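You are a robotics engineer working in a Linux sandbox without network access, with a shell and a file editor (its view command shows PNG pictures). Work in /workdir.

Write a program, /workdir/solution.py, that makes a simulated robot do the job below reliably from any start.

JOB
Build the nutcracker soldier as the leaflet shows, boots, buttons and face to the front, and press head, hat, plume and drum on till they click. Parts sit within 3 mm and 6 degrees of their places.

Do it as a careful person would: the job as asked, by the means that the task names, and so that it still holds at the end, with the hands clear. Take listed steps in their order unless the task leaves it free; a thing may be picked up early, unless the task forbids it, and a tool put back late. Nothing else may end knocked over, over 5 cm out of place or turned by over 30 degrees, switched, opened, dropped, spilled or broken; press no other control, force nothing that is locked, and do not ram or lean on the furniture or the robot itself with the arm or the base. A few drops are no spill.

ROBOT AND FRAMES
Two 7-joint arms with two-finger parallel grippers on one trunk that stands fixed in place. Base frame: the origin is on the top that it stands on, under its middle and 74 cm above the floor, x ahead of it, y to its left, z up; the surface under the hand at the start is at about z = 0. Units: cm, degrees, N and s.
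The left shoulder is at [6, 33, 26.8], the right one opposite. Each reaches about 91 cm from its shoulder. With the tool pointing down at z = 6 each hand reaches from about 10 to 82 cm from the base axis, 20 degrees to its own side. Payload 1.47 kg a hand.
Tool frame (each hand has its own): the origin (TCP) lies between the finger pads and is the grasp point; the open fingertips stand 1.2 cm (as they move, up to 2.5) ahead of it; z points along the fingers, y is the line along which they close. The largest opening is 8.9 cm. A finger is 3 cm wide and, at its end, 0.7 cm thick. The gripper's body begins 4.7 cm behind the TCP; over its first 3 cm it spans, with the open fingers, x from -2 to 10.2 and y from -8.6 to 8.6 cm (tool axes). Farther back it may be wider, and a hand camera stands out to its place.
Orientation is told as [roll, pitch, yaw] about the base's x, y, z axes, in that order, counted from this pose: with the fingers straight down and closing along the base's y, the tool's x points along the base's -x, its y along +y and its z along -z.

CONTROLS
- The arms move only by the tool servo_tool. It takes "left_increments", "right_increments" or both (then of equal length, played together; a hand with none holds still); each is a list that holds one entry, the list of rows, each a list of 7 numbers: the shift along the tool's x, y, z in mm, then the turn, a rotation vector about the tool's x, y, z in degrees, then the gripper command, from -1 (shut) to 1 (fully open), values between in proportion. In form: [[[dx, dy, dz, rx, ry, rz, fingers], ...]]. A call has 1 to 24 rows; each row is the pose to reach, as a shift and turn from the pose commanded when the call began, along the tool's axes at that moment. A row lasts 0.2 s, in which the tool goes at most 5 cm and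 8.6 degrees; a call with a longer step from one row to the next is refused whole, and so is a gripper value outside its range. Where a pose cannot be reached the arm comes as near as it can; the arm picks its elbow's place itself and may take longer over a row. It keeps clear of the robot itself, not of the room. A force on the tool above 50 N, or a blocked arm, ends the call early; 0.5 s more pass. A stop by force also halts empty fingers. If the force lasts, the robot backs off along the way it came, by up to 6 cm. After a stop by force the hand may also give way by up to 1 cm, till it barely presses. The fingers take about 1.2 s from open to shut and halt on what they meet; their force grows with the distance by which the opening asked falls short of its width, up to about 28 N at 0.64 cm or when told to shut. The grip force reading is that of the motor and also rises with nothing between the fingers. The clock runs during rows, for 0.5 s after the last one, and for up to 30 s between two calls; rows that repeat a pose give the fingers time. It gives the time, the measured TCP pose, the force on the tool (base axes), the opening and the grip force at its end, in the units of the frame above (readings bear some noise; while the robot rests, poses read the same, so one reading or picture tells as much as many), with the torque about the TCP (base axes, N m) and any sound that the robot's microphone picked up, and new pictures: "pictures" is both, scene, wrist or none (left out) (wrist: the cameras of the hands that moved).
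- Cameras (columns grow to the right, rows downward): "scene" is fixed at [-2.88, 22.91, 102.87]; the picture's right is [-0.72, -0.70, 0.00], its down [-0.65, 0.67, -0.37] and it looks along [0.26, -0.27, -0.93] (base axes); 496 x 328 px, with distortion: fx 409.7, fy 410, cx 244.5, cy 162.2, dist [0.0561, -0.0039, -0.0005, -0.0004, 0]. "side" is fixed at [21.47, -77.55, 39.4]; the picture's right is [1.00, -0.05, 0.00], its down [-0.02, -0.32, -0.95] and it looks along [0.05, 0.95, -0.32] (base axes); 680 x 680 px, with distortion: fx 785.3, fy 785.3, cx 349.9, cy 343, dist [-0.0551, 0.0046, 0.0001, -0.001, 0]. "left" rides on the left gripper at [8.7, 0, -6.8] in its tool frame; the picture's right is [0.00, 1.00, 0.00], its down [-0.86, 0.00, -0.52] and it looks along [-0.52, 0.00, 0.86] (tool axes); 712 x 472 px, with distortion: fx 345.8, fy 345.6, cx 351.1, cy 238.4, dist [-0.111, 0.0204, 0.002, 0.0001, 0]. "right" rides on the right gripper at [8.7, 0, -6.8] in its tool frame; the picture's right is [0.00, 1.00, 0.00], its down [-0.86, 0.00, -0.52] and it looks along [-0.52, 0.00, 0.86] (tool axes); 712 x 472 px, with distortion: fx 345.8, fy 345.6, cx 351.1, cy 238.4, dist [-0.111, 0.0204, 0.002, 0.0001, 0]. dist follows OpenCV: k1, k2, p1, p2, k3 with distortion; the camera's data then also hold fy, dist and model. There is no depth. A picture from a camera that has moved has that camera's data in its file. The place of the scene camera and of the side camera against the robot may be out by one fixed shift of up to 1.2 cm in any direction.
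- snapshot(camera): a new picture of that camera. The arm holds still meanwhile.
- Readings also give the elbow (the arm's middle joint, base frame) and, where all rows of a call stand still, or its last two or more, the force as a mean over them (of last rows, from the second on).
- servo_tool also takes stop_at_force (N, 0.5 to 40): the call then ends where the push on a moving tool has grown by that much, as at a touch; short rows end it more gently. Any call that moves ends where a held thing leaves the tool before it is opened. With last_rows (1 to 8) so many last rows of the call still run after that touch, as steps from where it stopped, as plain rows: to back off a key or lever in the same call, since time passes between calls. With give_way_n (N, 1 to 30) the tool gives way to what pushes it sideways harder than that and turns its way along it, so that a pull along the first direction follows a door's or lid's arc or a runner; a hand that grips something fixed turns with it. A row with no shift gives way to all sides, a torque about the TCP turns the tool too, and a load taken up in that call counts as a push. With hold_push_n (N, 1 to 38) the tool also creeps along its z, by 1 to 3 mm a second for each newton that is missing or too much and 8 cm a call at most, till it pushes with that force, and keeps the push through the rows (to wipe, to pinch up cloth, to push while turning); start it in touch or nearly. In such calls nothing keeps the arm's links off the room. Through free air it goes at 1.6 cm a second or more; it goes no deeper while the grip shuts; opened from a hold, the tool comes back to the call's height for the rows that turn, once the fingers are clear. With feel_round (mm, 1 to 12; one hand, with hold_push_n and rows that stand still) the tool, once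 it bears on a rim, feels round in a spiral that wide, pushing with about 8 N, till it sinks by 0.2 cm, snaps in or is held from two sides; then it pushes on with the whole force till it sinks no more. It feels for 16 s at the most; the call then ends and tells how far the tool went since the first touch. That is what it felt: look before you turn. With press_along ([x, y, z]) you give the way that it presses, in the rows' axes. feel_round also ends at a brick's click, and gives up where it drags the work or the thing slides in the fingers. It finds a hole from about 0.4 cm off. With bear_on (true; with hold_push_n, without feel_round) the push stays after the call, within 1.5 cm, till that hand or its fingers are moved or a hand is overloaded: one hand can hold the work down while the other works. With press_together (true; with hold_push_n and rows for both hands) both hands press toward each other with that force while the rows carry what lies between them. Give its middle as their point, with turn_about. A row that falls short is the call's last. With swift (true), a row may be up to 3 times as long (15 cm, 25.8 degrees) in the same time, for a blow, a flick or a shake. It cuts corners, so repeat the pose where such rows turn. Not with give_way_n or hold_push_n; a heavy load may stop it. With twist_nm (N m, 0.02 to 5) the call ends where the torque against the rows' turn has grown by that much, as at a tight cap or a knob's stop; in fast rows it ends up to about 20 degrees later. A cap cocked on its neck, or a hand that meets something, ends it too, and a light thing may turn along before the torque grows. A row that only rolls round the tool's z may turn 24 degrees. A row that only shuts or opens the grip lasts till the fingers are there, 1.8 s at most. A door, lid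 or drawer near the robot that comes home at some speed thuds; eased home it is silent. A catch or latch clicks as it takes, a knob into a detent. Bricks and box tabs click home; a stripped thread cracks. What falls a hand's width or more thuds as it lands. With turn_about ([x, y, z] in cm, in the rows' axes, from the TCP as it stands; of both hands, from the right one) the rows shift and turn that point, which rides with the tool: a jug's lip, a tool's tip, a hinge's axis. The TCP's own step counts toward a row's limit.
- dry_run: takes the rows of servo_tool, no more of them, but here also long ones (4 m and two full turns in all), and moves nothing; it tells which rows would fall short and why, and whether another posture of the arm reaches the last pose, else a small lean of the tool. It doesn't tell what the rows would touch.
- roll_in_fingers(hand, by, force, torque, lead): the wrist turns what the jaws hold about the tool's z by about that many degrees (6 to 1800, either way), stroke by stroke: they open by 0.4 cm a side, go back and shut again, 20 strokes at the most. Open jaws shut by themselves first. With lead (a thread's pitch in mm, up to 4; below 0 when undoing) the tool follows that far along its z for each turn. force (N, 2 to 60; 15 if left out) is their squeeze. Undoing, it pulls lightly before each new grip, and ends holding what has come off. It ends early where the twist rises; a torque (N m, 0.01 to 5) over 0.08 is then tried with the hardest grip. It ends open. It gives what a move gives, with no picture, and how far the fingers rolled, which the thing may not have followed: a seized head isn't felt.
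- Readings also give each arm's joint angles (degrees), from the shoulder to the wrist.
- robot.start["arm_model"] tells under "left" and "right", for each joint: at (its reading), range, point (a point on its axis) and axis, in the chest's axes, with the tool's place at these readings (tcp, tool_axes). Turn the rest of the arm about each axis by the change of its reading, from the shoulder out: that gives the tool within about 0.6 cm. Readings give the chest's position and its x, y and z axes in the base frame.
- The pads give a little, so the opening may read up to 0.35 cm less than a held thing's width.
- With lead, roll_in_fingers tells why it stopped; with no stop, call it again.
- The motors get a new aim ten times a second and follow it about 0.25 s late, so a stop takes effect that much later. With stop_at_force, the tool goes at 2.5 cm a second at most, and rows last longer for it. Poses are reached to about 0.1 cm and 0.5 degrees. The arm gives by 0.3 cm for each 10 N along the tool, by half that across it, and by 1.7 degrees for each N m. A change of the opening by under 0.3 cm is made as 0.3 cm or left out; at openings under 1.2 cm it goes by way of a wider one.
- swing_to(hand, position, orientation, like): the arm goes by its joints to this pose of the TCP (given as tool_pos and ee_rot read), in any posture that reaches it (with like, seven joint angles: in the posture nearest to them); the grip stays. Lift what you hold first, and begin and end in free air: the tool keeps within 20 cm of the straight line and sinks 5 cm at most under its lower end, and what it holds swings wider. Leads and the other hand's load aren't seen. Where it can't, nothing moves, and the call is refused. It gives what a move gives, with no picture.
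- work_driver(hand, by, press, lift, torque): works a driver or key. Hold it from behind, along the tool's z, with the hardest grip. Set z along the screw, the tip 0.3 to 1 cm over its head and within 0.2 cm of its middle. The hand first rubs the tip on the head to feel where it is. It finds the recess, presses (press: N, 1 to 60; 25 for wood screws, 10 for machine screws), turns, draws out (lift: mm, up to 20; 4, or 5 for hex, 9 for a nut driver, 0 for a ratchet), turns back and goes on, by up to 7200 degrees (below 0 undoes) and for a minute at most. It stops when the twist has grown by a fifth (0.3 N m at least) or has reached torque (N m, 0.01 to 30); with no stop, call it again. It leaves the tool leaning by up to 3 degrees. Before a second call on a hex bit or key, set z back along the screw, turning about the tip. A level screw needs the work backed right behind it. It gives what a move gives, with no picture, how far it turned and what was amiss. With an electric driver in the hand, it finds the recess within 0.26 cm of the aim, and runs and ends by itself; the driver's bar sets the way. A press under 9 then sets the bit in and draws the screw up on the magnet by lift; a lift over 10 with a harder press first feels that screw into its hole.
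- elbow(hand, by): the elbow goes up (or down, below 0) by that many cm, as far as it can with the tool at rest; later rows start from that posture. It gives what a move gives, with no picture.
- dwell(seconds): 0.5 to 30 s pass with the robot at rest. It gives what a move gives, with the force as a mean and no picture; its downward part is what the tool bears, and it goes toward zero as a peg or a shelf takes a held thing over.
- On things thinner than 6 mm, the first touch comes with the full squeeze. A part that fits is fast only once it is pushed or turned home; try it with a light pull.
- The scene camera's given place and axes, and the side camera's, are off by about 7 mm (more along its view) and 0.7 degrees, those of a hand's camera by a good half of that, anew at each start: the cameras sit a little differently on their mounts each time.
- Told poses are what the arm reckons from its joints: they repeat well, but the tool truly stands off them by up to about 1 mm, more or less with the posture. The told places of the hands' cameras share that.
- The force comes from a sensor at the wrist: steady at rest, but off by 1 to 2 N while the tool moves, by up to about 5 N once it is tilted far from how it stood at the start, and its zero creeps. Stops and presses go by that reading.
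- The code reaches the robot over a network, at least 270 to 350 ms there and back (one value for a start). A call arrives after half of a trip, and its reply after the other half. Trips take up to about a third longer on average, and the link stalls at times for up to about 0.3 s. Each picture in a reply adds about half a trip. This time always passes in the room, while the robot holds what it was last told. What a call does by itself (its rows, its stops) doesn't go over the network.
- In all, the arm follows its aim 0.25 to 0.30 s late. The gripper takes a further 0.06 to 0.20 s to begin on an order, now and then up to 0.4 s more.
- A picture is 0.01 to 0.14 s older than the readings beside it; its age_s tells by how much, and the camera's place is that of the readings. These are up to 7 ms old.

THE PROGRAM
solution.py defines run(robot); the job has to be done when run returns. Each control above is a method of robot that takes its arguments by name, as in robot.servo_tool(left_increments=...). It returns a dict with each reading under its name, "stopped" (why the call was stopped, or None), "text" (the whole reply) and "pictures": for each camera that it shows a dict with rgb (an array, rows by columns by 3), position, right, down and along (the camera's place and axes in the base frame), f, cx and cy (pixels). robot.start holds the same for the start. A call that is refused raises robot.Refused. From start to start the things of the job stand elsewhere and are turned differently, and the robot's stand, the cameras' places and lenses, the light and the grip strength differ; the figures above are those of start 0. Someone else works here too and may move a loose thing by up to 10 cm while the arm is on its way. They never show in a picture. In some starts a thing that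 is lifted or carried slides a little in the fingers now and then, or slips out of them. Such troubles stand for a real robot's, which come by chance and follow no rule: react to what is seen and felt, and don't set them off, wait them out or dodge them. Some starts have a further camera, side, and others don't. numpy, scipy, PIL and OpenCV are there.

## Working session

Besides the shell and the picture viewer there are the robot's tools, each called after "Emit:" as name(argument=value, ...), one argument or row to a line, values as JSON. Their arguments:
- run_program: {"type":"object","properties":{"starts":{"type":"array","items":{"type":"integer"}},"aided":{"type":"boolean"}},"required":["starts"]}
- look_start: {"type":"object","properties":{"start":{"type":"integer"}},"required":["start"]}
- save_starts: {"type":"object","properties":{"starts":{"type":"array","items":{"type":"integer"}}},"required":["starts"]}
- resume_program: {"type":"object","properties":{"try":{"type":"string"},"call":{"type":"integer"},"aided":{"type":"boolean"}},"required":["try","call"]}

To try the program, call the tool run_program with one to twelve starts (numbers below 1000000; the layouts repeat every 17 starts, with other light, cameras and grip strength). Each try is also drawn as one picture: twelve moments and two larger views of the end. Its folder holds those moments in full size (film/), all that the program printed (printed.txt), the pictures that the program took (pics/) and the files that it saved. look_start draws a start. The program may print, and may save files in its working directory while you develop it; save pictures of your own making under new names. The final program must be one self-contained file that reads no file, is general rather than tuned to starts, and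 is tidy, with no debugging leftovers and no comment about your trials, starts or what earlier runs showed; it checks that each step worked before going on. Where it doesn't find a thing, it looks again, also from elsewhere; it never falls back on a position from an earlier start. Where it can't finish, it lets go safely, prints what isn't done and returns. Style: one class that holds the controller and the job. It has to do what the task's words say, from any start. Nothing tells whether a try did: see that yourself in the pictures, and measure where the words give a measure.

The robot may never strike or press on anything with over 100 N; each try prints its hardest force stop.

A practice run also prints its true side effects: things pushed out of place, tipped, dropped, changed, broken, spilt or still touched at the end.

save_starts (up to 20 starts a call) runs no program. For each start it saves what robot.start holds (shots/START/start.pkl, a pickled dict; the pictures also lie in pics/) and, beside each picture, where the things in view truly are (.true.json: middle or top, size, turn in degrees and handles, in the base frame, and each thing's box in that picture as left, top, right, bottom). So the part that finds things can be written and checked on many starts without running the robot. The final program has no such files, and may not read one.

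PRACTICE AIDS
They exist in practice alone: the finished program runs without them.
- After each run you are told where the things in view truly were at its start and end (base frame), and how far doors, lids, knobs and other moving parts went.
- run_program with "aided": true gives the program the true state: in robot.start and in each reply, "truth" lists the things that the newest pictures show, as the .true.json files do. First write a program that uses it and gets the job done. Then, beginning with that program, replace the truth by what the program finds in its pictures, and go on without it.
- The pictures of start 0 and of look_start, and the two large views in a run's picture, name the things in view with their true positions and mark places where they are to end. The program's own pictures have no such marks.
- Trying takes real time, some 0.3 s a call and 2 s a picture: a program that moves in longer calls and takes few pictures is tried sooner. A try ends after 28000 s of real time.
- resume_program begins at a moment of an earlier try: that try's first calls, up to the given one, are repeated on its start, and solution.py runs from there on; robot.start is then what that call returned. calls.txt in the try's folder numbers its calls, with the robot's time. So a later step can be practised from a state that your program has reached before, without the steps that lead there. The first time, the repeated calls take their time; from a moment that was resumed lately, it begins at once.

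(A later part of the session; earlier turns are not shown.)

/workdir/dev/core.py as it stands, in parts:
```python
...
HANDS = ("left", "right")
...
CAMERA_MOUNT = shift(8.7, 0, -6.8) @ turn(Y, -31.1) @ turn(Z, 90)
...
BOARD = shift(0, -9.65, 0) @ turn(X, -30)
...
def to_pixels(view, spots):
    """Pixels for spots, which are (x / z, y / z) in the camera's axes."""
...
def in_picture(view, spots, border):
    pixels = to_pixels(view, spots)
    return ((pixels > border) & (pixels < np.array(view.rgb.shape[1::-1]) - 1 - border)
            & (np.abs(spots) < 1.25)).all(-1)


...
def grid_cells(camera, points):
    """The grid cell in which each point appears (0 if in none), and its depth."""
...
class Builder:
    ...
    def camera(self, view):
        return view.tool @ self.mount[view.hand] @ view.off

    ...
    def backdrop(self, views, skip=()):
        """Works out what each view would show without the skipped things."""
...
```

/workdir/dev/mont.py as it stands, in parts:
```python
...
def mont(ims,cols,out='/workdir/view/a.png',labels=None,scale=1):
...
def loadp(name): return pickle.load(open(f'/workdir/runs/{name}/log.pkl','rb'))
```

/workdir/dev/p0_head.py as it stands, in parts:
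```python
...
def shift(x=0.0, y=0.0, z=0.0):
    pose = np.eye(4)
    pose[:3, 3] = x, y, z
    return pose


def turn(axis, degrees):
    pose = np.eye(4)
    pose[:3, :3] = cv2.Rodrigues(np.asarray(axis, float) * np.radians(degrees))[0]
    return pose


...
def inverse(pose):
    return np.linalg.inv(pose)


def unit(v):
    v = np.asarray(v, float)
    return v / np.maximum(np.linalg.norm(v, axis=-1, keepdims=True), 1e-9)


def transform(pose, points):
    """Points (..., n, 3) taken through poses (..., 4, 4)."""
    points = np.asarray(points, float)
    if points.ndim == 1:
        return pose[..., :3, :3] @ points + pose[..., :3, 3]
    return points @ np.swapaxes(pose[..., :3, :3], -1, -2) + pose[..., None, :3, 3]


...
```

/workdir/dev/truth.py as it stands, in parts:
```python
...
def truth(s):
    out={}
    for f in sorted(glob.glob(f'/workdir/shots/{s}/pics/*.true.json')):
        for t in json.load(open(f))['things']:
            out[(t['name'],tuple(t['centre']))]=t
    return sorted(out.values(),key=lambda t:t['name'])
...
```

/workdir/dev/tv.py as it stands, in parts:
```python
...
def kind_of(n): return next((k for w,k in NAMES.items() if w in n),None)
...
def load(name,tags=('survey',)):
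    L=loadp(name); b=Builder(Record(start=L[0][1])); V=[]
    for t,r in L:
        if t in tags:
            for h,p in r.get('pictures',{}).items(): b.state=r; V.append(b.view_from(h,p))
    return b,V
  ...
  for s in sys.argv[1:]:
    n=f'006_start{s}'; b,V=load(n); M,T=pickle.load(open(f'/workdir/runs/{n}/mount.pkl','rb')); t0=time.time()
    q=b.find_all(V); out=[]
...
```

```bash
cd /workdir/dev; cat p2_motion.py; cat survey.py tour.py mont.py
```

```text
    # ------------------------------------------------------------------ arm kinematics

    def read_arm(self, hand):
        """The arm's joints and a cover of balls for its links, from the told model."""
        start = self.robot.start
        model = start["arm_model"][hand]
        chest = frame(*start["chest axes"], start["chest position"])
        point = transform(chest, model["point"])
        axis = unit(np.array(model["axis"]) @ chest[:3, :3].T)
        tool = chest @ frame(*model["tool_axes"], model["tcp"])
        tool[:3, :3] = Rotation.from_matrix(tool[:3, :3]).as_matrix()
        forearm = unit(axis[4] * np.sign(axis[4] @ (point[4] - point[3])))
        aside = axis * np.sign(axis[0, 2])
        cover = [(0, point[1] + out * aside[1], 5.4) for out in (0.0, 4.5, 9.2)]
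        cover += [(1, point[1] + share * (point[2] - point[1]) + out * aside[1], 5.4) for share, out in
                  ((0.2, 9.2), (0.38, 6.5), (0.45, 0.0), (0.65, 0.0), (0.85, 0.0))]
        cover += [(2, point[3] + out * aside[3], 5.4) for out in (0.0, -4.5, -8.8)]
        cover += [(3, point[4] - back * forearm + out * aside[3], 5.0) for back, out in
                  ((30, -8.0), (26, -3.0), (21, 0.0), (16, 0.0))]
        cover += [(4, point[4] - back * forearm + out * aside[5], radius) for back, out, radius in
                  ((11, -2.5, 4.6), (7, -6.5, 4.0), (0, -6.5, 4.6), (0, -2.0, 4.6), (0, 2.0, 4.6))]
        cover += [(5, point[6] - back * tool[:3, 2], 4.5) for back in (5.5, 10.0)]
        link, centre, radius = map(np.array, zip(*cover))
        skew = np.cross(axis[:, None], -np.eye(3))
        return Record(at=np.array(model["at"]), limits=np.array(model["range"]).T, point=point,
                      axis=axis, skew=skew, tool=tool, link=link, centre=centre, radius=radius)

    def links(self, hand, joints):
        """How each link has moved (n, 7, 4, 4) from the told model, for postures (n, 7)."""
        arm = self.arms[hand]
        angle = np.radians(joints - arm.at)[..., None, None]
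        spin = np.eye(3) + np.sin(angle) * arm.skew + (1 - np.cos(angle)) * (arm.skew @ arm.skew)
        moved = np.zeros(joints.shape + (4, 4))
        moved[..., :3, :3] = spin
        moved[..., :3, 3] = arm.point - (spin @ arm.point[..., None])[..., 0]
        moved[..., 3, 3] = 1
        for k in range(1, 7):
            moved[:, k] = moved[:, k - 1] @ moved[:, k]
        return moved

    def arm_balls(self, hand, joints):
        arm = self.arms[hand]
        moved = self.links(hand, joints)[:, arm.link]
        return (moved[..., :3, :3] @ arm.centre[..., None])[..., 0] + moved[..., :3, 3]

    def solve_arm(self, hand, goals, joints, rounds):
        """Least joint motion from these postures to the goals; gives postures and misses."""
        arm = self.arms[hand]
        for _ in range(rounds):
            moved = self.links(hand, joints)
            tool = moved[:, 6] @ arm.tool
            axis = (moved[..., :3, :3] @ arm.axis[..., None])[..., 0]
            point = (moved[..., :3, :3] @ arm.point[..., None])[..., 0] + moved[..., :3, 3]
            rates = np.concatenate([np.cross(axis, tool[:, None, :3, 3] - point), 20 * axis], -1)
            spin = 0.5 * np.cross(tool[:, :3, :3], goals[:, :3, :3], axis=1).sum(-1)
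            miss = np.concatenate([goals[:, :3, 3] - tool[:, :3, 3], 20 * spin], -1)
            gram = np.swapaxes(rates, 1, 2) @ rates + 0.5 * np.eye(6)
            step = np.degrees(rates @ np.linalg.solve(gram, miss[..., None]))[..., 0]
            joints = joints + step / np.maximum(np.abs(step).max(1, keepdims=True) / 30, 1)
        flipped = np.einsum("nij,nij->n", tool[:, :3, :3], goals[:, :3, :3]) < 2
        return joints, np.linalg.norm(miss, axis=1) + 10 * flipped

    def postures(self, hand, goals):
        """Several postures for each goal (n, k, 7), with the elbow swung to either side."""
        arm = self.arms[hand]
        swings = np.array([0.0, -30.0, 30.0, -60.0, 60.0])
        goals = np.repeat(goals, len(swings), 0)
        wrist = goals[:, :3, 3] - 20 * goals[:, :3, 2] - arm.point[0]
        sense = np.sign(arm.axis[0, 2])
        swing = np.tile(swings, len(goals) // len(swings))
        joints = np.tile([0.0, -10.0, 0.0, 110.0, 0.0, 80.0, 0.0], (len(goals), 1))
        joints[:, 0] = sense * np.degrees(np.arctan2(wrist[:, 1], wrist[:, 0])) + swing
        joints[:, 2] = -0.6 * swing
        left_over = inverse(self.links(hand, joints)[:, 6] @ arm.tool) @ goals
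        roll = np.arctan2(left_over[:, 1, 0] - left_over[:, 0, 1], left_over[:, 0, 0] + left_over[:, 1, 1])
        joints[:, 6] = np.degrees(roll) * np.sign(arm.axis[6] @ arm.tool[:3, 2])
        joints, _ = self.solve_arm(hand, goals, joints, 14)
        return wrap(joints).reshape(-1, len(swings), 7)

    # ------------------------------------------------------------------------ planning

    def obstacles(self, skip=()):
        solids = []
        for thing in self.things.values():
            if thing.pose is not None and not thing.hand and thing.name not in skip:
                solids += placed(thing.shape.bounds, thing.pose)
        return solids

    def robot_balls(self, hand):
        """Balls (n, 4) that cover this arm as it stands, with its hand and load."""
        arm, load = self.arms[hand], self.load(hand)
        balls = hand_balls(self.opening(hand))
        if load:
            balls = np.vstack([balls, self.load_balls(load, load.grip)])
        return np.vstack([
            np.column_stack([self.arm_balls(hand, self.joints(hand)[None])[0], arm.radius]),
            np.column_stack([transform(self.tool(hand), balls[:, :3]), balls[:, 3]])])

    @staticmethod
    def load_balls(thing, grip):
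        balls = thing.shape.balls
        return np.column_stack([transform(grip, balls[:, :3]), balls[:, 3]])

    def room(self, tools, balls, skip=(), avoid=None):
        """Least room round balls (n, 4) that ride on each of the tool poses (..., 4, 4)."""
        points = transform(tools, balls[:, :3])
        room = np.minimum(distance_to(self.obstacles(skip), points, 6.0), points[..., 2])
        room = np.minimum(room, distance_to(STAND, points, 7.0) - 0.6)
        if avoid is not None:
            room = np.minimum(room, self.room_beside(points, avoid) - 1.0)
        return (room - balls[:, 3]).min(-1)

    @staticmethod
    def room_beside(points, balls):
        flat = points.reshape(-1, 3)
        outside = np.maximum(flat.min(0) - balls[:, :3], balls[:, :3] - flat.max(0)).max(1)
        balls = balls[outside < balls[:, 3] + 10]
        if not len(balls):
            return np.full(points.shape[:-1], 10.0)
        room = [(cdist(chunk, balls[:, :3]) - balls[:, 3]).min(1)
                for chunk in np.array_split(flat, len(flat) // 20000 + 1)]
        return np.concatenate(room).reshape(points.shape[:-1])

    def strain(self, hand, joints, tools, avoid):
        """A cost for each posture (n, 7), infinite where it is out of range or collides."""
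        arm = self.arms[hand]
        slack = np.minimum(joints - arm.limits[0], arm.limits[1] - joints).min(1)
        centres = self.arm_balls(hand, joints)
        outer, radius = centres[:, arm.link > 1], arm.radius[arm.link > 1]
        room = np.minimum(distance_to(self.obstacles() + STAND, outer), outer[..., 2])
        room = np.minimum(room, self.room_beside(outer, avoid))
        room = (room - radius).min(1) - ARM_MARGIN
        ends = transform(tools, [(0, 0, 0), (0, 0, -9), (9.5, 0, -8), (0, 0, -17), (0, 0, -25)])
        folded = np.linalg.norm(ends[:, :, None] - centres[:, None, arm.link < 2], axis=-1)
        room = np.minimum(room, (folded - [[9], [12], [9.5], [11], [11]]).min((1, 2)))
        cost = (np.maximum(20 - slack, 0) / 10 + np.maximum(3 - room, 0) / 3
                + (joints[:, 2] / 70) ** 2 + (joints[:, 4] / 110) ** 2
                + np.maximum(50 - joints[:, 3], 0) / 15)
        return np.where((slack > 3) & (room > 0), cost, np.inf)

    def follow(self, hand, paths, joints, avoid):
        """Follows dense paths (n, k, 4, 4) from postures (n, 7); gives costs and end postures."""
        cost, joints = np.zeros(len(paths)), joints.copy()
        for k in range(paths.shape[1]):
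            alive = np.flatnonzero(np.isfinite(cost))
            if not len(alive):
                break
            reached, miss = self.solve_arm(hand, paths[alive, k], joints[alive], 3)
            smooth = (miss < 0.3) & (np.abs(reached - joints[alive]).max(1) < 35)
            here = np.where(smooth, self.strain(hand, reached, paths[alive, k], avoid), np.inf)
            cost[alive] = np.maximum(cost[alive], here)
            joints[alive] = reached
        return cost, joints

    def overhead(self, tools, balls, inward):
        """Poses at travelling height from which the tool poses (n, 4, 4) are come down to."""
        lowest = (transform(tools, balls[:, :3])[..., 2] - balls[:, 3]).min(-1)
        rise = np.maximum(TRAVEL_FLOOR - lowest, 0)
        above = tools.copy()
        above[:, 2, 3] += rise
        toward = np.array([30.0, 0.0]) - tools[:, :2, 3]
        above[:, :2, 3] += unit(toward) * np.minimum(
            inward * rise, np.linalg.norm(toward, axis=1))[:, None]
        return above

    def assess(self, hand, paths, balls, avoid):
        """For working paths (n, k, 4, 4): the cost, the pose to swing to and its posture."""
        count = len(paths)
        cost, entry, posture = np.full(count, np.inf), paths[:, 0].copy(), np.zeros((count, 7))
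        seeds = self.postures(hand, paths[:, -1])
        owner = np.repeat(np.arange(count), seeds.shape[1])
        backward = densify(paths[:, ::-1], 4.0, 12.0)[owner]
        inner, joints = self.follow(hand, backward, seeds.reshape(-1, 7), avoid)
        for inward in (0.0, 0.6):
            open_ = np.flatnonzero(np.isfinite(inner) & ~np.isfinite(cost[owner]))
            if not len(open_):
                break
            above = self.overhead(paths[:, 0], balls, inward)
            climb = densify(np.stack([paths[:, 0], above], 1), 3.0, 12.0)
            clear = np.zeros(count, bool)
            wanted = np.unique(owner[open_])
            clear[wanted] = self.room(climb[wanted], balls, avoid=avoid).min(1) > 0.3
            open_ = open_[clear[owner[open_]]]
            outer, high = self.follow(hand, climb[owner[open_]], joints[open_], avoid)
            for k, total, found in zip(owner[open_], np.maximum(inner[open_], outer), high):
                if total < cost[k]:
                    cost[k], entry[k], posture[k] = total, above[k], found
        return cost, entry, posture

    # -------------------------------------------------------------------------- moving

    def tool(self, hand):
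        pose = shift(*self.state[hand + "_tool_pos"])
        pose[:3, :3] = Rotation.from_euler("xyz", self.state[hand + "_ee_rot"], degrees=True).as_matrix()
        return pose @ TOOL_DOWN

    def joints(self, hand):
        return np.array(self.state[hand + "_joint angles"], float)

    def opening(self, hand):
        return float(self.state[hand + "_opening"])

    def force(self, hand):
        return np.array(self.state[hand + "_wrist_force"], float)

    def load(self, hand):
        return next((thing for thing in self.things.values() if thing.hand == hand), None)

    def call(self, control, **arguments):
        reply = getattr(self.robot, control)(**arguments)
        if "left_tool_pos" in reply:
            self.state = reply
        return reply

    def rows(self, hand, poses):
        steps = inverse(self.tool(hand)) @ poses
        fingers = np.full((len(steps), 1), np.clip(2 * self.asked[hand] / FULL_OPENING - 1, -1, 1))
        return np.hstack([10 * steps[:, :3, 3], rotation_vector(steps), fingers]).tolist()

    def move(self, hand, waypoints, pace=4.5, pictures="none", **options):
        """Moves the tool in straight lines through the waypoints, 'pace' cm a row."""
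        poses = densify([self.tool(hand), *waypoints], pace, min(8.0, 4 * pace + 1))[1:]
        while True:
            count = min(len(poses), 23, 1 + np.argmax(np.append(gap(poses[0], poses)[1], 180) > 150))
            now, poses = poses[:count], poses[count:]
            rows = self.rows(hand, now)
            reply = self.call("servo_tool", **{hand + "_increments": [rows + rows[-1:]]},
                              pictures="none" if len(poses) else pictures, **options)
            if reply["stopped"] or not len(poses):
                return reply

    def set_fingers(self, hand, opening, pictures="none"):
        self.asked[hand] = opening
        rows = self.rows(hand, self.tool(hand)[None])
        return self.call("servo_tool", **{hand + "_increments": [rows * 2]}, pictures=pictures)

    def swing(self, hand, pose, posture):
        angles = Rotation.from_matrix((pose @ TOOL_DOWN)[:3, :3]).as_euler("xyz", degrees=True)
        try:
            self.call("swing_to", hand=hand, position=pose[:3, 3].tolist(),
                      orientation=angles.tolist(), like=posture.tolist())
        except self.robot.Refused:
            return False
        return self.arrived(hand, pose)

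    def arrived(self, hand, pose):
        distance, angle = gap(self.tool(hand), pose)
        return distance < 0.6 and angle < 2.5

    def carried_balls(self, hand):
        balls, load = hand_balls(self.opening(hand)), self.load(hand)
        return np.vstack([balls, self.load_balls(load, load.grip)]) if load else balls

    def straight_route(self, hand, path, entry, avoid):
        """Waypoints to the path's start that need no change of posture, if there are any."""
        here, balls = self.tool(hand), self.carried_balls(hand)
        routes = [[path[0]]]
        for lift in (6.0, 14.0):
            height = max(here[2, 3], path[0][2, 3]) + lift
            routes.append([shift(z=height - here[2, 3]) @ here,
                           shift(z=height - path[0][2, 3]) @ path[0], path[0]])
        routes.append([self.overhead(here[None], balls, 0.0)[0], entry, path[0]])
        for route in routes:
            poses = densify([here, *route], 1.5, 6.0)
            room = self.room(poses, balls, avoid=avoid)
            from_ends = np.minimum(*(np.linalg.norm(poses[:, :3, 3] - end[:3, 3], axis=1)
                                     + 0.15 * gap(end, poses)[1] for end in (here, path[0])))
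            if (room < np.minimum(min(room[0], room[-1], 0.6) - 0.15 + 0.2 * from_ends, 2.0)).any():
                continue
            dense = densify([here, *route, *path[1:]], 4.0, 12.0)[1:]
            cost = self.follow(hand, dense[None], self.joints(hand)[None], avoid)[0][0]
            if cost < 2.6:
                return route
        return None

    def climb(self, hand, avoid):
        """Takes the hand up to travelling height."""
        here, balls = self.tool(hand), self.carried_balls(hand)
        routes = [[self.overhead(here[None], balls, inward)[0]] for inward in (0.0, 0.6)]
        if gap(here, routes[0][0])[0] < 1.0:
            return
        back = here @ shift(z=-6.0)
        routes += [[back, self.overhead(back[None], balls, inward)[0]] for inward in (0.0, 0.6)]

        def fault(route):
            poses = densify([here, *route], 2.0, 12.0)[1:]
            cost = self.follow(hand, poses[None], self.joints(hand)[None], avoid)[0][0]
            return 10 * max(-self.room(poses, balls, avoid=avoid).min(), 0) + np.isinf(cost)

        self.move(hand, min(routes, key=fault))

    def swing_room(self, hand, first, last, avoid):
        joints = np.linspace(first, last, 3 + int(np.abs(last - first).max() / 6))[1:-1]
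        tools = self.links(hand, joints)[:, 6] @ self.arms[hand].tool
        arm_room = self.room_beside(self.arm_balls(hand, joints), avoid) - self.arms[hand].radius
        return min(self.room(tools, self.carried_balls(hand), avoid=avoid).min(), arm_room.min())

    def swing_over(self, hand, pose, posture, avoid):
        """Changes posture at travelling height, by way of the arm's own corner if need be."""
        if self.swing_room(hand, self.joints(hand), posture, avoid) > 2 and self.swing(hand, pose, posture):
            return True
        corner, via = self.corner(hand, roll=self.joints(hand)[6] / 2 + posture[6] / 2)
        return self.swing(hand, corner, via) and self.swing(hand, pose, posture)

    def corner(self, hand, roll=0.0):
        """A pose and posture high on the arm's own side, out of the other arm's way."""
        posture = np.array([-60.0, -25.0, 0.0, 85.0, 0.0, 110.0, roll])
        return self.links(hand, posture[None])[0, 6] @ self.arms[hand].tool, posture

    def park(self, hand):
        pose, posture = self.corner(hand, self.joints(hand)[6])
        if not self.arrived(hand, pose):
            self.climb(hand, self.robot_balls(OTHER[hand]))
            self.swing(hand, pose, posture)

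    def travel(self, hand, plan, pictures="none"):
        """Brings the hand to the start of a planned path."""
        avoid = self.robot_balls(OTHER[hand])
        route = self.straight_route(hand, plan.path, plan.entry, avoid)
        if route is None:
            self.climb(hand, avoid)
            if not self.swing_over(hand, plan.entry, plan.posture, avoid):
                return False
            route = [plan.path[0]]
        self.move(hand, route, pictures=pictures)
        return self.arrived(hand, plan.path[0])

    def cheapest(self, hand, paths, costs, balls, avoid, batch=24):
        """The best of these paths (n, k, 4, 4) that the arm can follow, or None."""
        best = None
        order = np.argsort(costs)
        order = order[np.isfinite(costs[order])]
        for first in range(0, min(len(order), 12 * batch), batch):
            some = order[first:first + batch]
            if best and costs[some[0]] + 0.5 > best.cost:
                break
            strain, entry, posture = self.assess(hand, paths[some], balls, avoid)
            k = np.argmin(strain + costs[some])
            if strain[k] + costs[some[k]] < (best.cost if best else np.inf):
                best = Record(hand=hand, index=some[k], path=paths[some[k]], entry=entry[k],
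                              posture=posture[k], cost=strain[k] + costs[some[k]])
        return best

    def viewpoints(self, hand, target, headings, slopes, distances, raised=8.0):
        """Tool poses from which the camera sees the target, a little above the fingers."""
        grid = np.stack(np.meshgrid(headings, slopes, distances, indexing="ij"), -1).reshape(-1, 3)
        poses = []
        for heading, slope, distance in grid:
            level = turn(Z, heading) @ frame(Y, Z, X, np.zeros(3))
            poses.append(shift(*target) @ level @ turn(X, slope) @ shift(z=-distance)
                         @ turn(X, -raised) @ inverse(self.mount[hand]))
        return np.array(poses), grid

from tour import *
def run(robot):
    b=Dev(robot); T=robot.start['truth']; b.tag='up'
    try:
        for h in HANDS:
            P=b.tool(h); b.move(h,[shift(z=max(37-P[2,3],0.1))@P])
        b.park('right')
        for h,sg in (('left',1),('right',-1)):
            b.park(OTHER[h]); b.tag='survey'
            for x,y,yaw in ((24,14,0),(28,24,90),(32,22,180),(28,32,270)):
                P=shift(x,y*sg,36)@turn(Z,yaw*sg)@TOOL_DOWN
                pl=b.cheapest(h,P[None,None],np.zeros(1),b.carried_balls(h),b.robot_balls(OTHER[h]))
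                ok=pl and b.travel(h,pl,'wrist')
                if not ok: print('fail',h,yaw)
        print('survey clock',b.state['clock'])
        if not any('rack' in t['name'] for t in T): T=T+[dict(name='drying rack',centre=[36.5,27,1.2],size=[12,20,2.4],yaw=-90,tilt=0)]
        allT=[t for _,r in b.log for t in r.get('truth',[])]; T=list({(t['name'],round(t['centre'][0]/2),round(t['centre'][1]/2)):t for t in allT}.values())
        b.things=things_from_truth(T); c=[t for t in b.things.values() if 'plinth' in t.name][0].c
        b.tag='plinth'
        for h,sg in (('right',-1),('left',1)):
            b.park(OTHER[h])
            for az in (-40,-140):
                P,g=b.viewpoints(h,c,sg*az+np.array([0,-20,20]),[50,60],[18,22]); balls=b.carried_balls(h)
                cost=abs(g[:,0]-sg*az)/20+(g[:,1]-50)/10+(g[:,2]-18)/3; cost[b.room(P,balls)<1]=np.inf
                pl=b.cheapest(h,P[:,None],cost,balls,b.robot_balls(OTHER[h]))
                if not(pl and b.travel(h,pl,'wrist')): print('fail',h,az)
        b.climb(h,b.robot_balls(OTHER[h]))
        print('clock',b.state['clock'],'real',round(time.time()-b.t0))
    finally:
        pickle.dump(b.log,open('log.pkl','wb'))
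from core import *
import pickle,time,sys
def things_from_truth(T):
    out={}
    for k,t in enumerate(T):
        n=t['name']; c=t['centre']; s=t['size']; P=shift(c[0],c[1],0)@turn(Z,t['yaw'])
        if 'leaflet' in n: hull=[block((-21,21),(0,3),(0,31),at=shift(0,-9.65,0)@turn(X,-30)),block((-21,21),(5,30),(0,25))]
        elif 'brush' in n: hull=[rod(0,24.5,4.5)]
        elif 'rack' in n or 'plinth' in n: hull=[block((-s[0]/2,s[0]/2),(-s[1]/2,s[1]/2),(0,s[2]))]
        else: hull=[rod(0,t['foot_top_z'][1],max(s[0],s[1],s[2] if t['tilt']>30 else 0)/2)]
        out[n+str(k)]=Record(name=n+str(k),pose=P,hand=None,shape=Record(hull=hull),c=np.array(c))
    return out
class Dev(Builder):
    log=None; tag=''
    def call(s,control,**a):
        if s.log is None: s.log=[('start',s.robot.start)]; s.t0=time.time()
        r=super().call(control,**a); s.log.append((s.tag,r))
        if r.get('stopped'): print('STOP',r['stopped'])
        return r
    def look(s,target,az,el,dist,tag):
        s.tag=tag; best=None; t=time.time()
        for h in HANDS:
            P,g=s.viewpoints(h,target,az+np.array([0,-15,15,-30,30]),el+np.array([0,10,20]),dist+np.array([0,2,4,7]))
            balls=s.carried_balls(h); av=s.robot_balls(OTHER[h])
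            cost=abs(g[:,0]-az)/15+(g[:,1]-el)/10+(g[:,2]-dist)/2
            cost[s.room(P,balls)<1]=np.inf
            pl=s.cheapest(h,P[:,None],cost,balls,np.array([[0,0,200,1.]]),batch=12)
            if pl:
                pl.cost+=0 if h==getattr(s,'cur',None) else 1.5
                if not best or pl.cost<best.cost: best=pl; gg=g[pl.index]
        if not best: print(tag,'no view'); return
        t1=time.time()
        s.cur=best.hand; s.park(OTHER[best.hand])
        ok=s.travel(best.hand,best,'wrist'); print(tag,best.hand,gg,ok,'plan %.1f go %.1f clock %.1f'%(t1-t,time.time()-t1,s.state['clock']),s.joints(best.hand),flush=True)
def run(robot):
    b=Dev(robot); T=robot.start['truth']
    if not any('rack' in t['name'] for t in T): T=T+[dict(name='drying rack',centre=[36.5,27,1.2],size=[12,20,2.4],yaw=-90,tilt=0)]
    if not any('leaflet' in t['name'] for t in T): T=T+[dict(name='leaflet',centre=[62,8,13],size=[12,20,2.4],yaw=-90,tilt=0)]
    b.things=things_from_truth(T); print(time.time())
    try:
        second=len([t for t in T if 'head' in t['name'] and t['tilt']>45])
        for th in list(b.things.values()):
            n=th.name
            if 'plinth' in n:
                for az in (0,60,120,180,240,300): b.look(th.c,az,50,17,n)
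            elif any(x in n for x in ('coat','head')):
                yaw=[t for t in T if t['name'] in n][0]['yaw']
                for az in (90,180,270,30): b.look(th.c,yaw+az,30,14,n)
            elif any(x in n for x in ('leg','arm','hat','drum','staff')):
                for az in ((0,100) if second else (-50,50)): b.look(th.c,az,35,15,n)
        h=b.cur; b.tag='steps'; b.climb(h,b.robot_balls(OTHER[h])); T0=b.tool(h)
        for d in [(0,0,0),(0,0,0),(.1,0,0),(.1,0,0),(.05,0,0),(-.05,0,0),(-.1,0,0),(0,.1,0),(0,.03,0),(0,-.1,0),(0,0,1),(0,0,1),(0,0,-2),(0,0,0)]:
            A=b.tool(h); b.move(h,[A@shift(*d)]); D=inverse(A)@b.tool(h); print(d,np.round(D[:3,3]-d,2),np.round(rotation_vector(D),1),b.force(h))
    finally:
        pickle.dump(b.log,open('log.pkl','wb')); print(time.time())
import cv2,numpy as np,pickle,sys
def mont(ims,cols,out='/workdir/view/a.png',labels=None,scale=1):
    H=max(i.shape[0] for i in ims); W=max(i.shape[1] for i in ims); rows=-(-len(ims)//cols)
    M=np.zeros((rows*H,cols*W,3),np.uint8)
    for k,i in enumerate(ims):
        i=np.ascontiguousarray(i).copy()
        if labels: cv2.putText(i,str(labels[k]),(4,16),0,.55,(255,255,0),1,cv2.LINE_AA)
        M[k//cols*H:k//cols*H+i.shape[0],k%cols*W:k%cols*W+i.shape[1]]=i
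    if scale!=1: M=cv2.resize(M,None,fx=scale,fy=scale,interpolation=cv2.INTER_AREA if scale<1 else cv2.INTER_CUBIC)
    cv2.imwrite(out,M[...,::-1])
def load(run):
    import glob
    return pickle.load(open(glob.glob(f'/workdir/runs/{run:03d}_*/log.pkl')[0],'rb'))
def pics(log): return [(t,c,p) for t,r in log for c,p in r.get('pictures',{}).items()]
def proj(p,X):
    X=np.asarray(X,float)-p['position']; z=X@p['along']; x=X@p['right']/z; y=X@p['down']/z
    k1,k2,p1,p2,k3=p['dist']; r=x*x+y*y; d=1+r*(k1+r*(k2+r*k3))
    return np.stack([p['f']*(x*d+2*p1*x*y+p2*(r+2*x*x))+p['cx'],p['fy']*(y*d+p1*(r+2*y*y)+2*p2*x*y)+p['cy']],-1)
def rect(p,o,u,v,ur,vr,s=30,grid=1,gamma=.6):
    U,V=np.meshgrid(np.arange(ur[0],ur[1],1/s),np.arange(vr[0],vr[1],1/s))
    X=np.array(o)+U[...,None]*np.array(u)+V[...,None]*np.array(v)
    m=proj(p,X).astype('f4'); im=cv2.remap(p['rgb'],m[...,0],m[...,1],cv2.INTER_CUBIC)
    im=(255*(im/255.)**gamma).astype('u1'); ov=im.copy()
    if grid:
      for a in range(int(np.ceil(ur[0]/grid))*grid,int(ur[1])+1,grid):
        x=int(round((a-ur[0])*s)); cv2.line(ov,(x,0),(x,9999),(0,255,0) if a else (255,0,0),1); cv2.putText(im,str(a),(x+1,30),0,.4,(255,0,0)); cv2.putText(ov,str(a),(x+1,30),0,.4,(255,0,0))
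      for a in range(int(np.ceil(vr[0]/grid))*grid,int(vr[1])+1,grid):
        x=int(round((a-vr[0])*s)); cv2.line(ov,(0,x),(9999,x),(0,255,0) if a else (255,0,0),1); cv2.putText(im,str(a),(1,x-1),0,.4,(255,0,0)); cv2.putText(ov,str(a),(1,x-1),0,.4,(255,0,0))
    return cv2.addWeighted(im,.7,ov,.3,0)
def loadp(name): return pickle.load(open(f'/workdir/runs/{name}/log.pkl','rb'))
```

```bash
cd /workdir/dev; export OMP_NUM_THREADS=1 OPENBLAS_NUM_THREADS=1; cat > t10.py <<'E'
from tv import *
b,V=load('006_start%s'%sys.argv[1])
mont([v.rgb for v in V],3,scale=.7)
E
python t10.py 1
```

```text
(no output)
```

View /workdir/view/a.png

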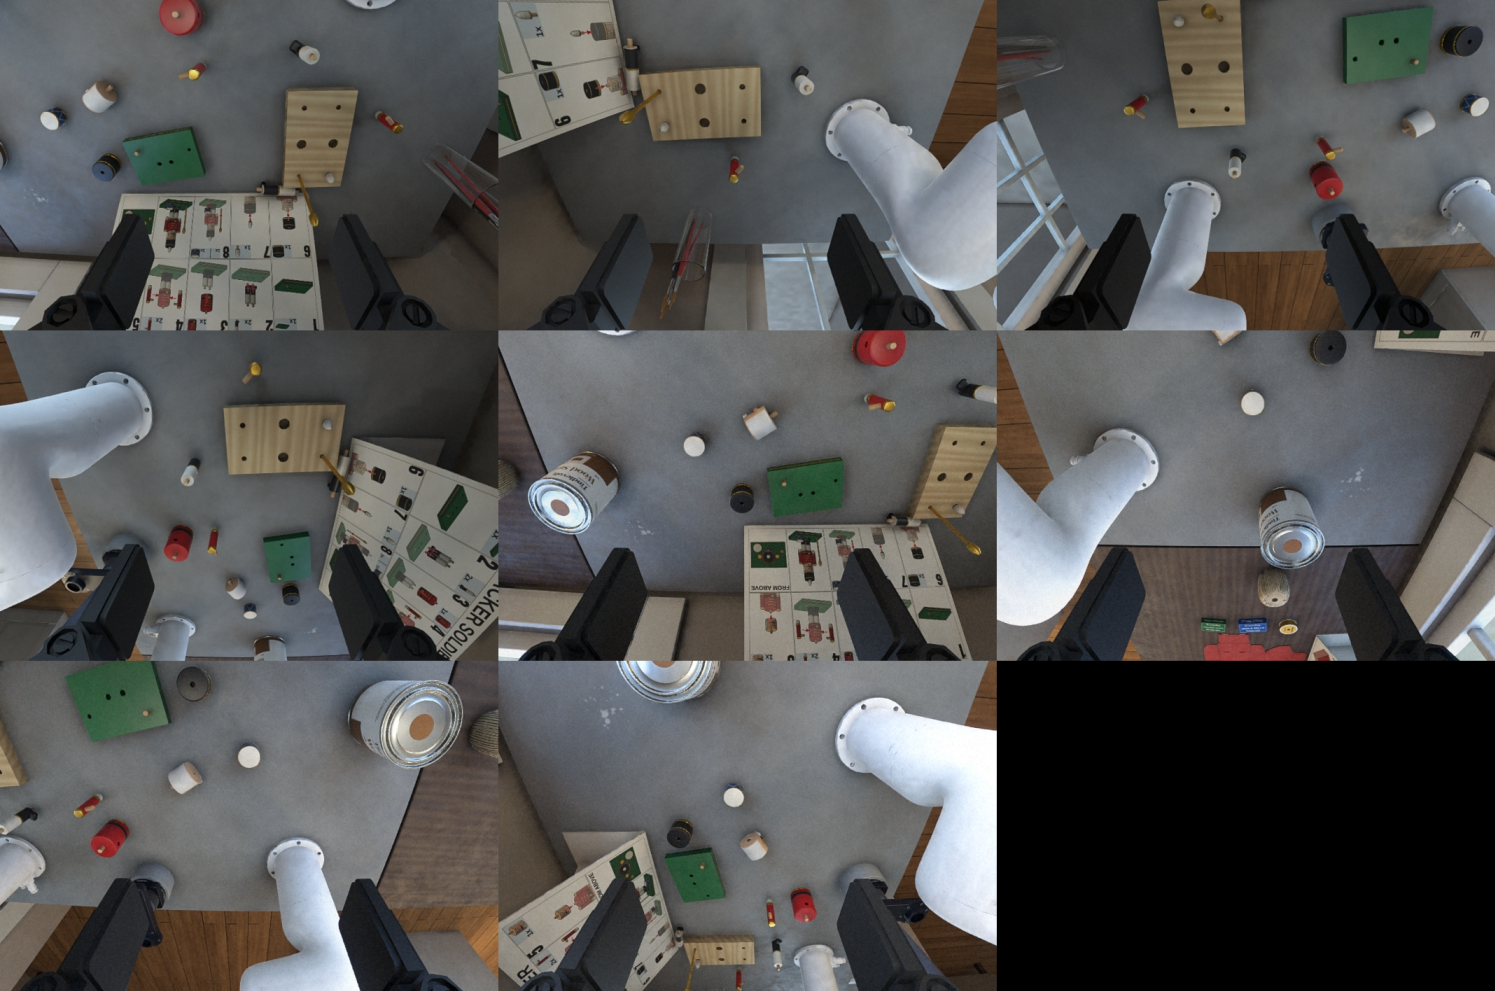

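```bash
cd /workdir/dev; export OMP_NUM_THREADS=1 OPENBLAS_NUM_THREADS=1; cat truth.py; cat > t11.py <<'E'
from tv import *
import json
allp=[]
for s in range(17):
    T={}
    for f in glob.glob(f'/workdir/shots/{s}/pics/*.true.json'):
        j=json.load(open(f)); j=j if isinstance(j,list) else j.get('things',j)
        for t in j: T[t['name']]=t
    P=[t for t in T.values() if kind_of(t['name']) not in('leaflet','glass','tin',None)]
    o=''
    for k in('glass','tin'):
        g=[t for t in T.values() if kind_of(t['name'])==k]
        if g:
            g=g[0]; q=min(P,key=lambda p:np.hypot(*(np.array(p['centre'])-g['centre'])[:2])); o+=' %s %s yaw %d near %s %.0f'%(k,g['centre'][:2],g['yaw'],kind_of(q['name']),np.hypot(*(np.array(q['centre'])-g['centre'])[:2]))
    c=np.array([p['centre'] for p in P]); print(s,c.min(0)[:2],c.max(0)[:2],o)
ims=[]
for s in (1,3,9):
    n=f'006_start{s}'; b,V=load(n); M,T=pickle.load(open(f'/workdir/runs/{n}/mount.pkl','rb'))
    b.mount={h:shift(-.08,0,-.04)@CAMERA_MOUNT@M[h] for h in HANDS}
    t=[t for t in T if 'leaflet' in t['name']][0]; P=shift(*t['centre'][:2])@turn(Z,t['yaw'])@BOARD
    U,W=np.meshgrid(np.arange(-23,23,1/16),np.arange(33,-2,-1/16)); Xs=transform(P,np.stack([U,0*U,W],-1)); acc=[]
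    b.backdrop(V)
    for v in V:
        seen=transform(inverse(b.camera(v)),Xs); sp=seen[...,:2]/seen[...,2:]
        cells,d=grid_cells(b.camera(v),Xs); ok=(v.depth.ravel()[cells]>d-1)&in_picture(v,sp,2)
        im=cv2.remap(v.rgb,to_pixels(v,sp),None,cv2.INTER_CUBIC).astype('f4'); im[~ok]=np.nan; acc.append(im)
    im=np.nan_to_num(np.nanmedian(acc,0)); im=(255*(im/255)**.6).astype('u1')
    if s==1:
      for a in range(-20,21,5): cv2.putText(im,str(a),((a+23)*16,12),0,.4,(255,0,0)); cv2.line(im,((a+23)*16,0),((a+23)*16,999),(255,0,0),1)
      for a in range(0,31,5): cv2.putText(im,str(a),(0,(33-a)*16),0,.4,(255,0,0)); cv2.line(im,(0,(33-a)*16),(999,(33-a)*16),(255,0,0),1)
    ims.append(im)
mont(ims[:2],2)
E
python t11.py 2>&1 | grep -v -i warn
```

```text
import json,glob
def truth(s):
    out={}
    for f in sorted(glob.glob(f'/workdir/shots/{s}/pics/*.true.json')):
        for t in json.load(open(f))['things']:
            out[(t['name'],tuple(t['centre']))]=t
    return sorted(out.values(),key=lambda t:t['name'])
if __name__=='__main__':
    for s in range(17):
        print('---',s)
        for t in truth(s):
            print('  ',t['name'],t['centre'],t['size'],t['yaw'],t['tilt'],t['foot_top_z'],{k:v for k,v in t.items() if k not in('name','centre','size','yaw','tilt','foot_top_z','box')} or '')
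  im=np.nan_to_num(np.nanmedian(acc,0)); im=(255*(im/255)**.6).astype('u1')
  return (bent * view.focal + view.middle).astype(np.float32)
0 [ 13.2 -27.6] [35.1 35.2] 
1 [ 13.8 -22.5] [42.2 38.7]  tin [36.5, -44.0] yaw -105 near drum 23
2 [ 19.  -19.7] [41.8 41.3] 
3 [ 19.9 -18.1] [48.4 45. ] 
4 [  5.6 -31.9] [34.3 27.1] 
5 [ 17.7 -35.5] [45.1 28.3] 
6 [ -1.7 -27.1] [30.8 28.7] 
7 [ 11.5 -21.1] [42.6 30.5] 
8 [  9.9 -24.4] [44. 25.] 
9 [ 16.5 -15.4] [43.9 35.9]  tin [36.5, -39.0] yaw -105 near drum 25
10 [  7.6 -19.8] [31.5 35.3] 
11 [ 14.3 -18. ] [41.3 36.1] 
12 [ 17.4 -20.9] [52.9 33.1]  glass [43.3, 55.1] yaw -90 near leg 24
13 [ 18.  -21.6] [42.5 39.9] 
14 [ 24.4 -22.8] [48.  41.6]  glass [43.3, 65.1] yaw -90 near plume 24
15 [ 12.2 -12.7] [50.6 49. ]  tin [41.5, -34.0] yaw -105 near drum 23
16 [ 11.7 -22.2] [48.1 35.7] 
```

View /workdir/view/a.png

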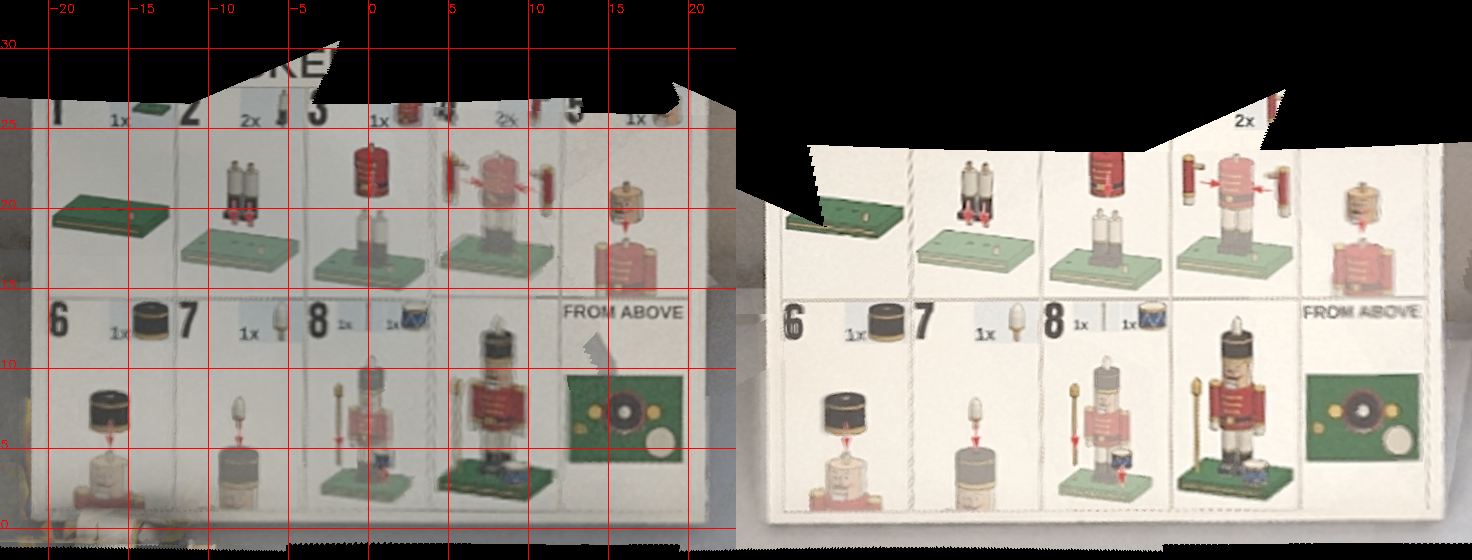

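```bash
cd /workdir/dev; export OMP_NUM_THREADS=1 OPENBLAS_NUM_THREADS=1; cat > t12.py <<'E'
from tv import *
ims=[]
for s in (1,9,12):
    n=f'006_start{s}'; b,V=load(n); M,T=pickle.load(open(f'/workdir/runs/{n}/mount.pkl','rb'))
    b.mount={h:shift(-.08,0,-.04)@CAMERA_MOUNT@M[h] for h in HANDS}
    for k,vs in (('glass',(0,1,2)),('tin',(4,5))):
      t=[t for t in T if kind_of(t['name'])==k][0]; c=np.array([*t['centre'][:2],0]); print(t['centre'],t['size'],t['yaw'])
      for i in vs:
        v=V[i]; C=b.camera(v); d=unit((c-C[:3,3])*[1,1,0]); u=np.cross(d,Z)
        U,W=np.meshgrid(np.arange(-12,12,1/11),np.arange(28,-5,-1/11)); Xs=c+U[...,None]*u+W[...,None]*Z
        seen=transform(inverse(C),Xs); sp=seen[...,:2]/seen[...,2:]
        im=cv2.remap(v.rgb,to_pixels(v,sp),None,cv2.INTER_CUBIC); im[~in_picture(v,sp,1)]=0; im=(255*(im/255)**.7).astype('u1')
        for a in range(-10,11,5): cv2.line(im,((a+12)*11,0),((a+12)*11,999),(0,255,0) if a else (255,255,0),1)
        for a in range(0,26,5): cv2.line(im,(0,(28-a)*11),(999,(28-a)*11),(0,255,0),1)
        cv2.putText(im,'u=%.1f,%.1f'%tuple(u[:2]),(5,15),0,.5,(255,255,0)); ims.append(im)
mont(ims,5)
E
python t12.py 2>&1 | grep -v -i warn
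```

```text
Traceback (most recent call last):
  File "/workdir/dev/t12.py", line 7, in <module>
    t=[t for t in T if kind_of(t['name'])==k][0]; c=np.array([*t['centre'][:2],0]); print(t['centre'],t['size'],t['yaw'])
      ~~~~~~~~~~~~~~~~~~~~~~~~~~~~~~~~~~~~~~~^^^
IndexError: list index out of range
```

View /workdir/view/a.png

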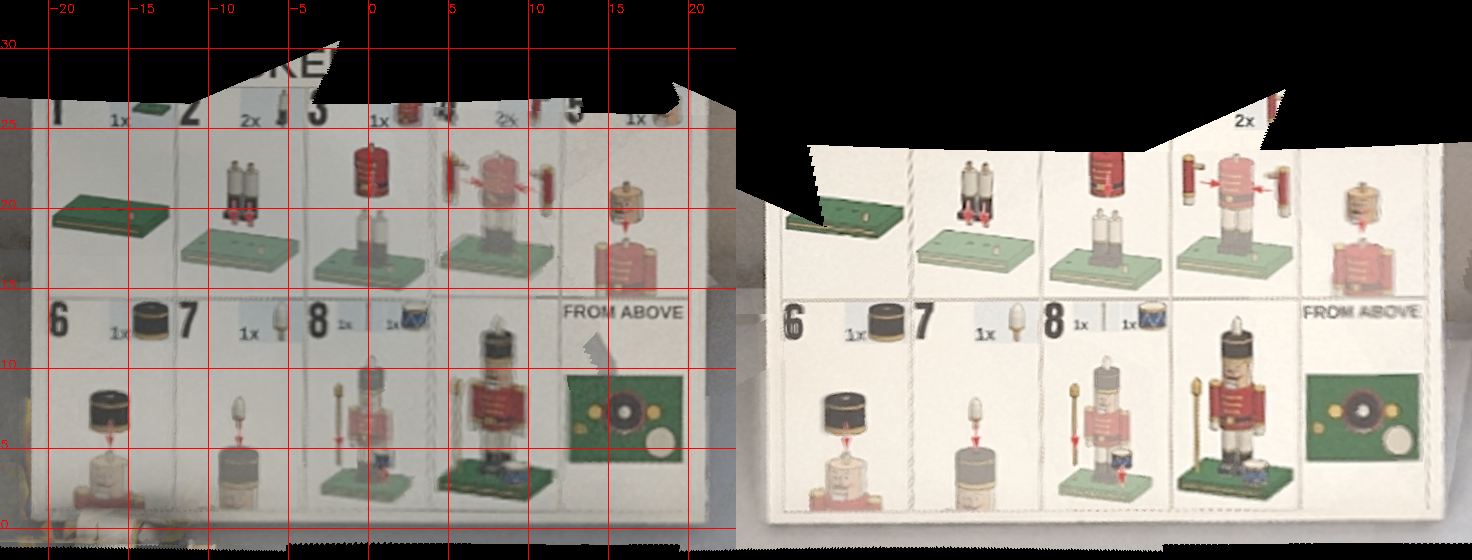

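```bash
cd /workdir/dev; export OMP_NUM_THREADS=1 OPENBLAS_NUM_THREADS=1; python - <<'E'
from tv import *
for s in (0,1,3,5,6,8,9,10,11,12,13,14):
    M,T=pickle.load(open(f'/workdir/runs/006_start{s}/mount.pkl','rb')); L=loadp(f'006_start{s}')
    A={}
    for _,r in L:
        for t in r.get('truth',[]): A[(t['name'],round(t['centre'][0]/3),round(t['centre'][1]/3))]=t
    print(s,len(T),len(A),[(t['name'][:8],t['centre'][:2],t['yaw']) for t in A.values() if kind_of(t['name']) in('glass','tin',None)])
E
```

```text
0 19 17 [('art brus', [30.0, 48.8], -40.0), ('art brus', [30.5, 50.5], 8.0), ('tall gla', [28.3, 50.1], -90.0), ('wood sta', [26.5, -49.0], -105.0)]
1 18 17 [('wood sta', [36.5, -44.0], -105.0), ('art brus', [40.0, 53.8], -40.0), ('art brus', [40.5, 55.5], 8.0), ('art brus', [39.8, 56.5], 5.0)]
3 20 18 [('art brus', [45.0, 63.8], -40.0), ('art brus', [44.8, 66.5], 5.0), ('tall gla', [43.3, 65.1], -90.0), ('wood sta', [41.5, -34.0], -105.0), ('ball of ', [40.5, -55.0], -90.0)]
5 18 17 [('art brus', [40.0, 48.8], -40.0), ('art brus', [40.5, 50.5], 8.0), ('art brus', [39.8, 51.5], 5.0), ('wood sta', [36.5, -49.0], -105.0)]
6 19 17 [('art brus', [29.0, 48.2], -72.0), ('art brus', [30.5, 50.5], 8.0), ('tall gla', [28.3, 50.1], -90.0), ('wood sta', [26.5, -49.0], -105.0)]
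8 19 18 [('art brus', [40.0, 48.8], -40.0), ('art brus', [40.5, 50.5], 8.0), ('art brus', [39.8, 51.5], 5.0), ('tall gla', [38.3, 50.1], -90.0), ('wood sta', [36.5, -49.0], -105.0)]
9 19 18 [('art brus', [39.0, 58.2], -72.0), ('art brus', [39.8, 61.5], 5.0), ('wood sta', [36.5, -39.0], -105.0), ('art brus', [40.5, 60.5], 8.0), ('ball of ', [35.5, -60.0], -90.0)]
10 20 18 [('art brus', [29.8, 61.5], 5.0), ('art brus', [29.0, 58.2], -72.0), ('tall gla', [28.3, 60.1], -90.0), ('wood sta', [26.5, -39.0], -105.0), ('ball of ', [25.5, -60.0], -90.0)]
11 20 19 [('art brus', [39.8, 61.5], 5.0), ('art brus', [39.0, 58.2], -72.0), ('art brus', [40.5, 60.5], 8.0), ('tall gla', [38.3, 60.1], -90.0), ('wood sta', [36.5, -39.0], -105.0), ('ball of ', [35.5, -60.0], -90.0)]
12 19 17 [('art brus', [44.8, 56.5], 5.0), ('art brus', [45.5, 55.5], 8.0), ('tall gla', [43.3, 55.1], -90.0), ('wood sta', [41.5, -44.0], -105.0)]
13 20 19 [('art brus', [34.0, 63.2], -72.0), ('art brus', [35.0, 63.8], -40.0), ('art brus', [34.8, 66.5], 5.0), ('tall gla', [33.3, 65.1], -90.0), ('wood sta', [31.5, -34.0], -105.0), ('ball of ', [30.5, -55.0], -90.0)]
14 20 18 [('art brus', [45.0, 63.8], -40.0), ('art brus', [44.8, 66.5], 5.0), ('tall gla', [43.3, 65.1], -90.0), ('wood sta', [41.5, -34.0], -105.0), ('ball of ', [40.5, -55.0], -90.0)]
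```

```bash
cd /workdir/dev; export OMP_NUM_THREADS=1 OPENBLAS_NUM_THREADS=1; sed -i "s/t=\[t for t in T if kind_of(t\['name'\])==k\]\[0\]; c=np.array(\[\*t\['centre'\]\[:2\],0\]); print(t\['centre'\],t\['size'\],t\['yaw'\])/t=[t for t in T if 'wood sta' in t['name']][0]; c=np.array([*t['centre'][:2],0])+(k=='glass')*np.array([1.8,99.1,0])/" t12.py; python t12.py 2>&1 | grep -v -i warn; python - <<'E'
import pickle
M,T=pickle.load(open(f'/workdir/runs/006_start11/mount.pkl','rb'))
for t in T:
    if any(x in t['name'] for x in('brus','glass','wood sta','ball')): print(t)
E
```

```text
{'name': 'art brush', 'centre': [39.8, 61.5, 12.5], 'size': [22.5, 0.9, 1.0], 'yaw': 5.0, 'tilt': 95, 'foot_top_z': [1.3, 23.6]}
{'name': 'art brush', 'centre': [39.0, 58.2, 12.6], 'size': [22.5, 0.9, 1.0], 'yaw': -72.0, 'tilt': 84, 'foot_top_z': [1.4, 23.9]}
{'name': 'art brush', 'centre': [40.5, 60.5, 12.6], 'size': [22.5, 0.9, 1.0], 'yaw': 8.0, 'tilt': 90, 'foot_top_z': [1.4, 23.9]}
{'name': 'art brush', 'centre': [40.0, 58.8, 12.6], 'size': [22.5, 0.9, 1.0], 'yaw': -40.0, 'tilt': 87, 'foot_top_z': [1.4, 23.9]}
{'name': 'tall glass', 'centre': [38.3, 60.1, 7.5], 'size': [6.4, 6.2, 15.0], 'yaw': -90.0, 'tilt': 0, 'foot_top_z': [0.0, 15.0]}
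{'name': 'wood stain tin', 'centre': [36.5, -39.0, 5.9], 'size': [10.8, 10.8, 11.8], 'yaw': -105.0, 'tilt': 0, 'foot_top_z': [0.0, 11.8]}
{'name': 'ball of twine', 'centre': [35.5, -60.0, 3.5], 'size': [7.3, 7.3, 7.0], 'yaw': -90.0, 'tilt': 0, 'foot_top_z': [0.0, 7.0]}
```

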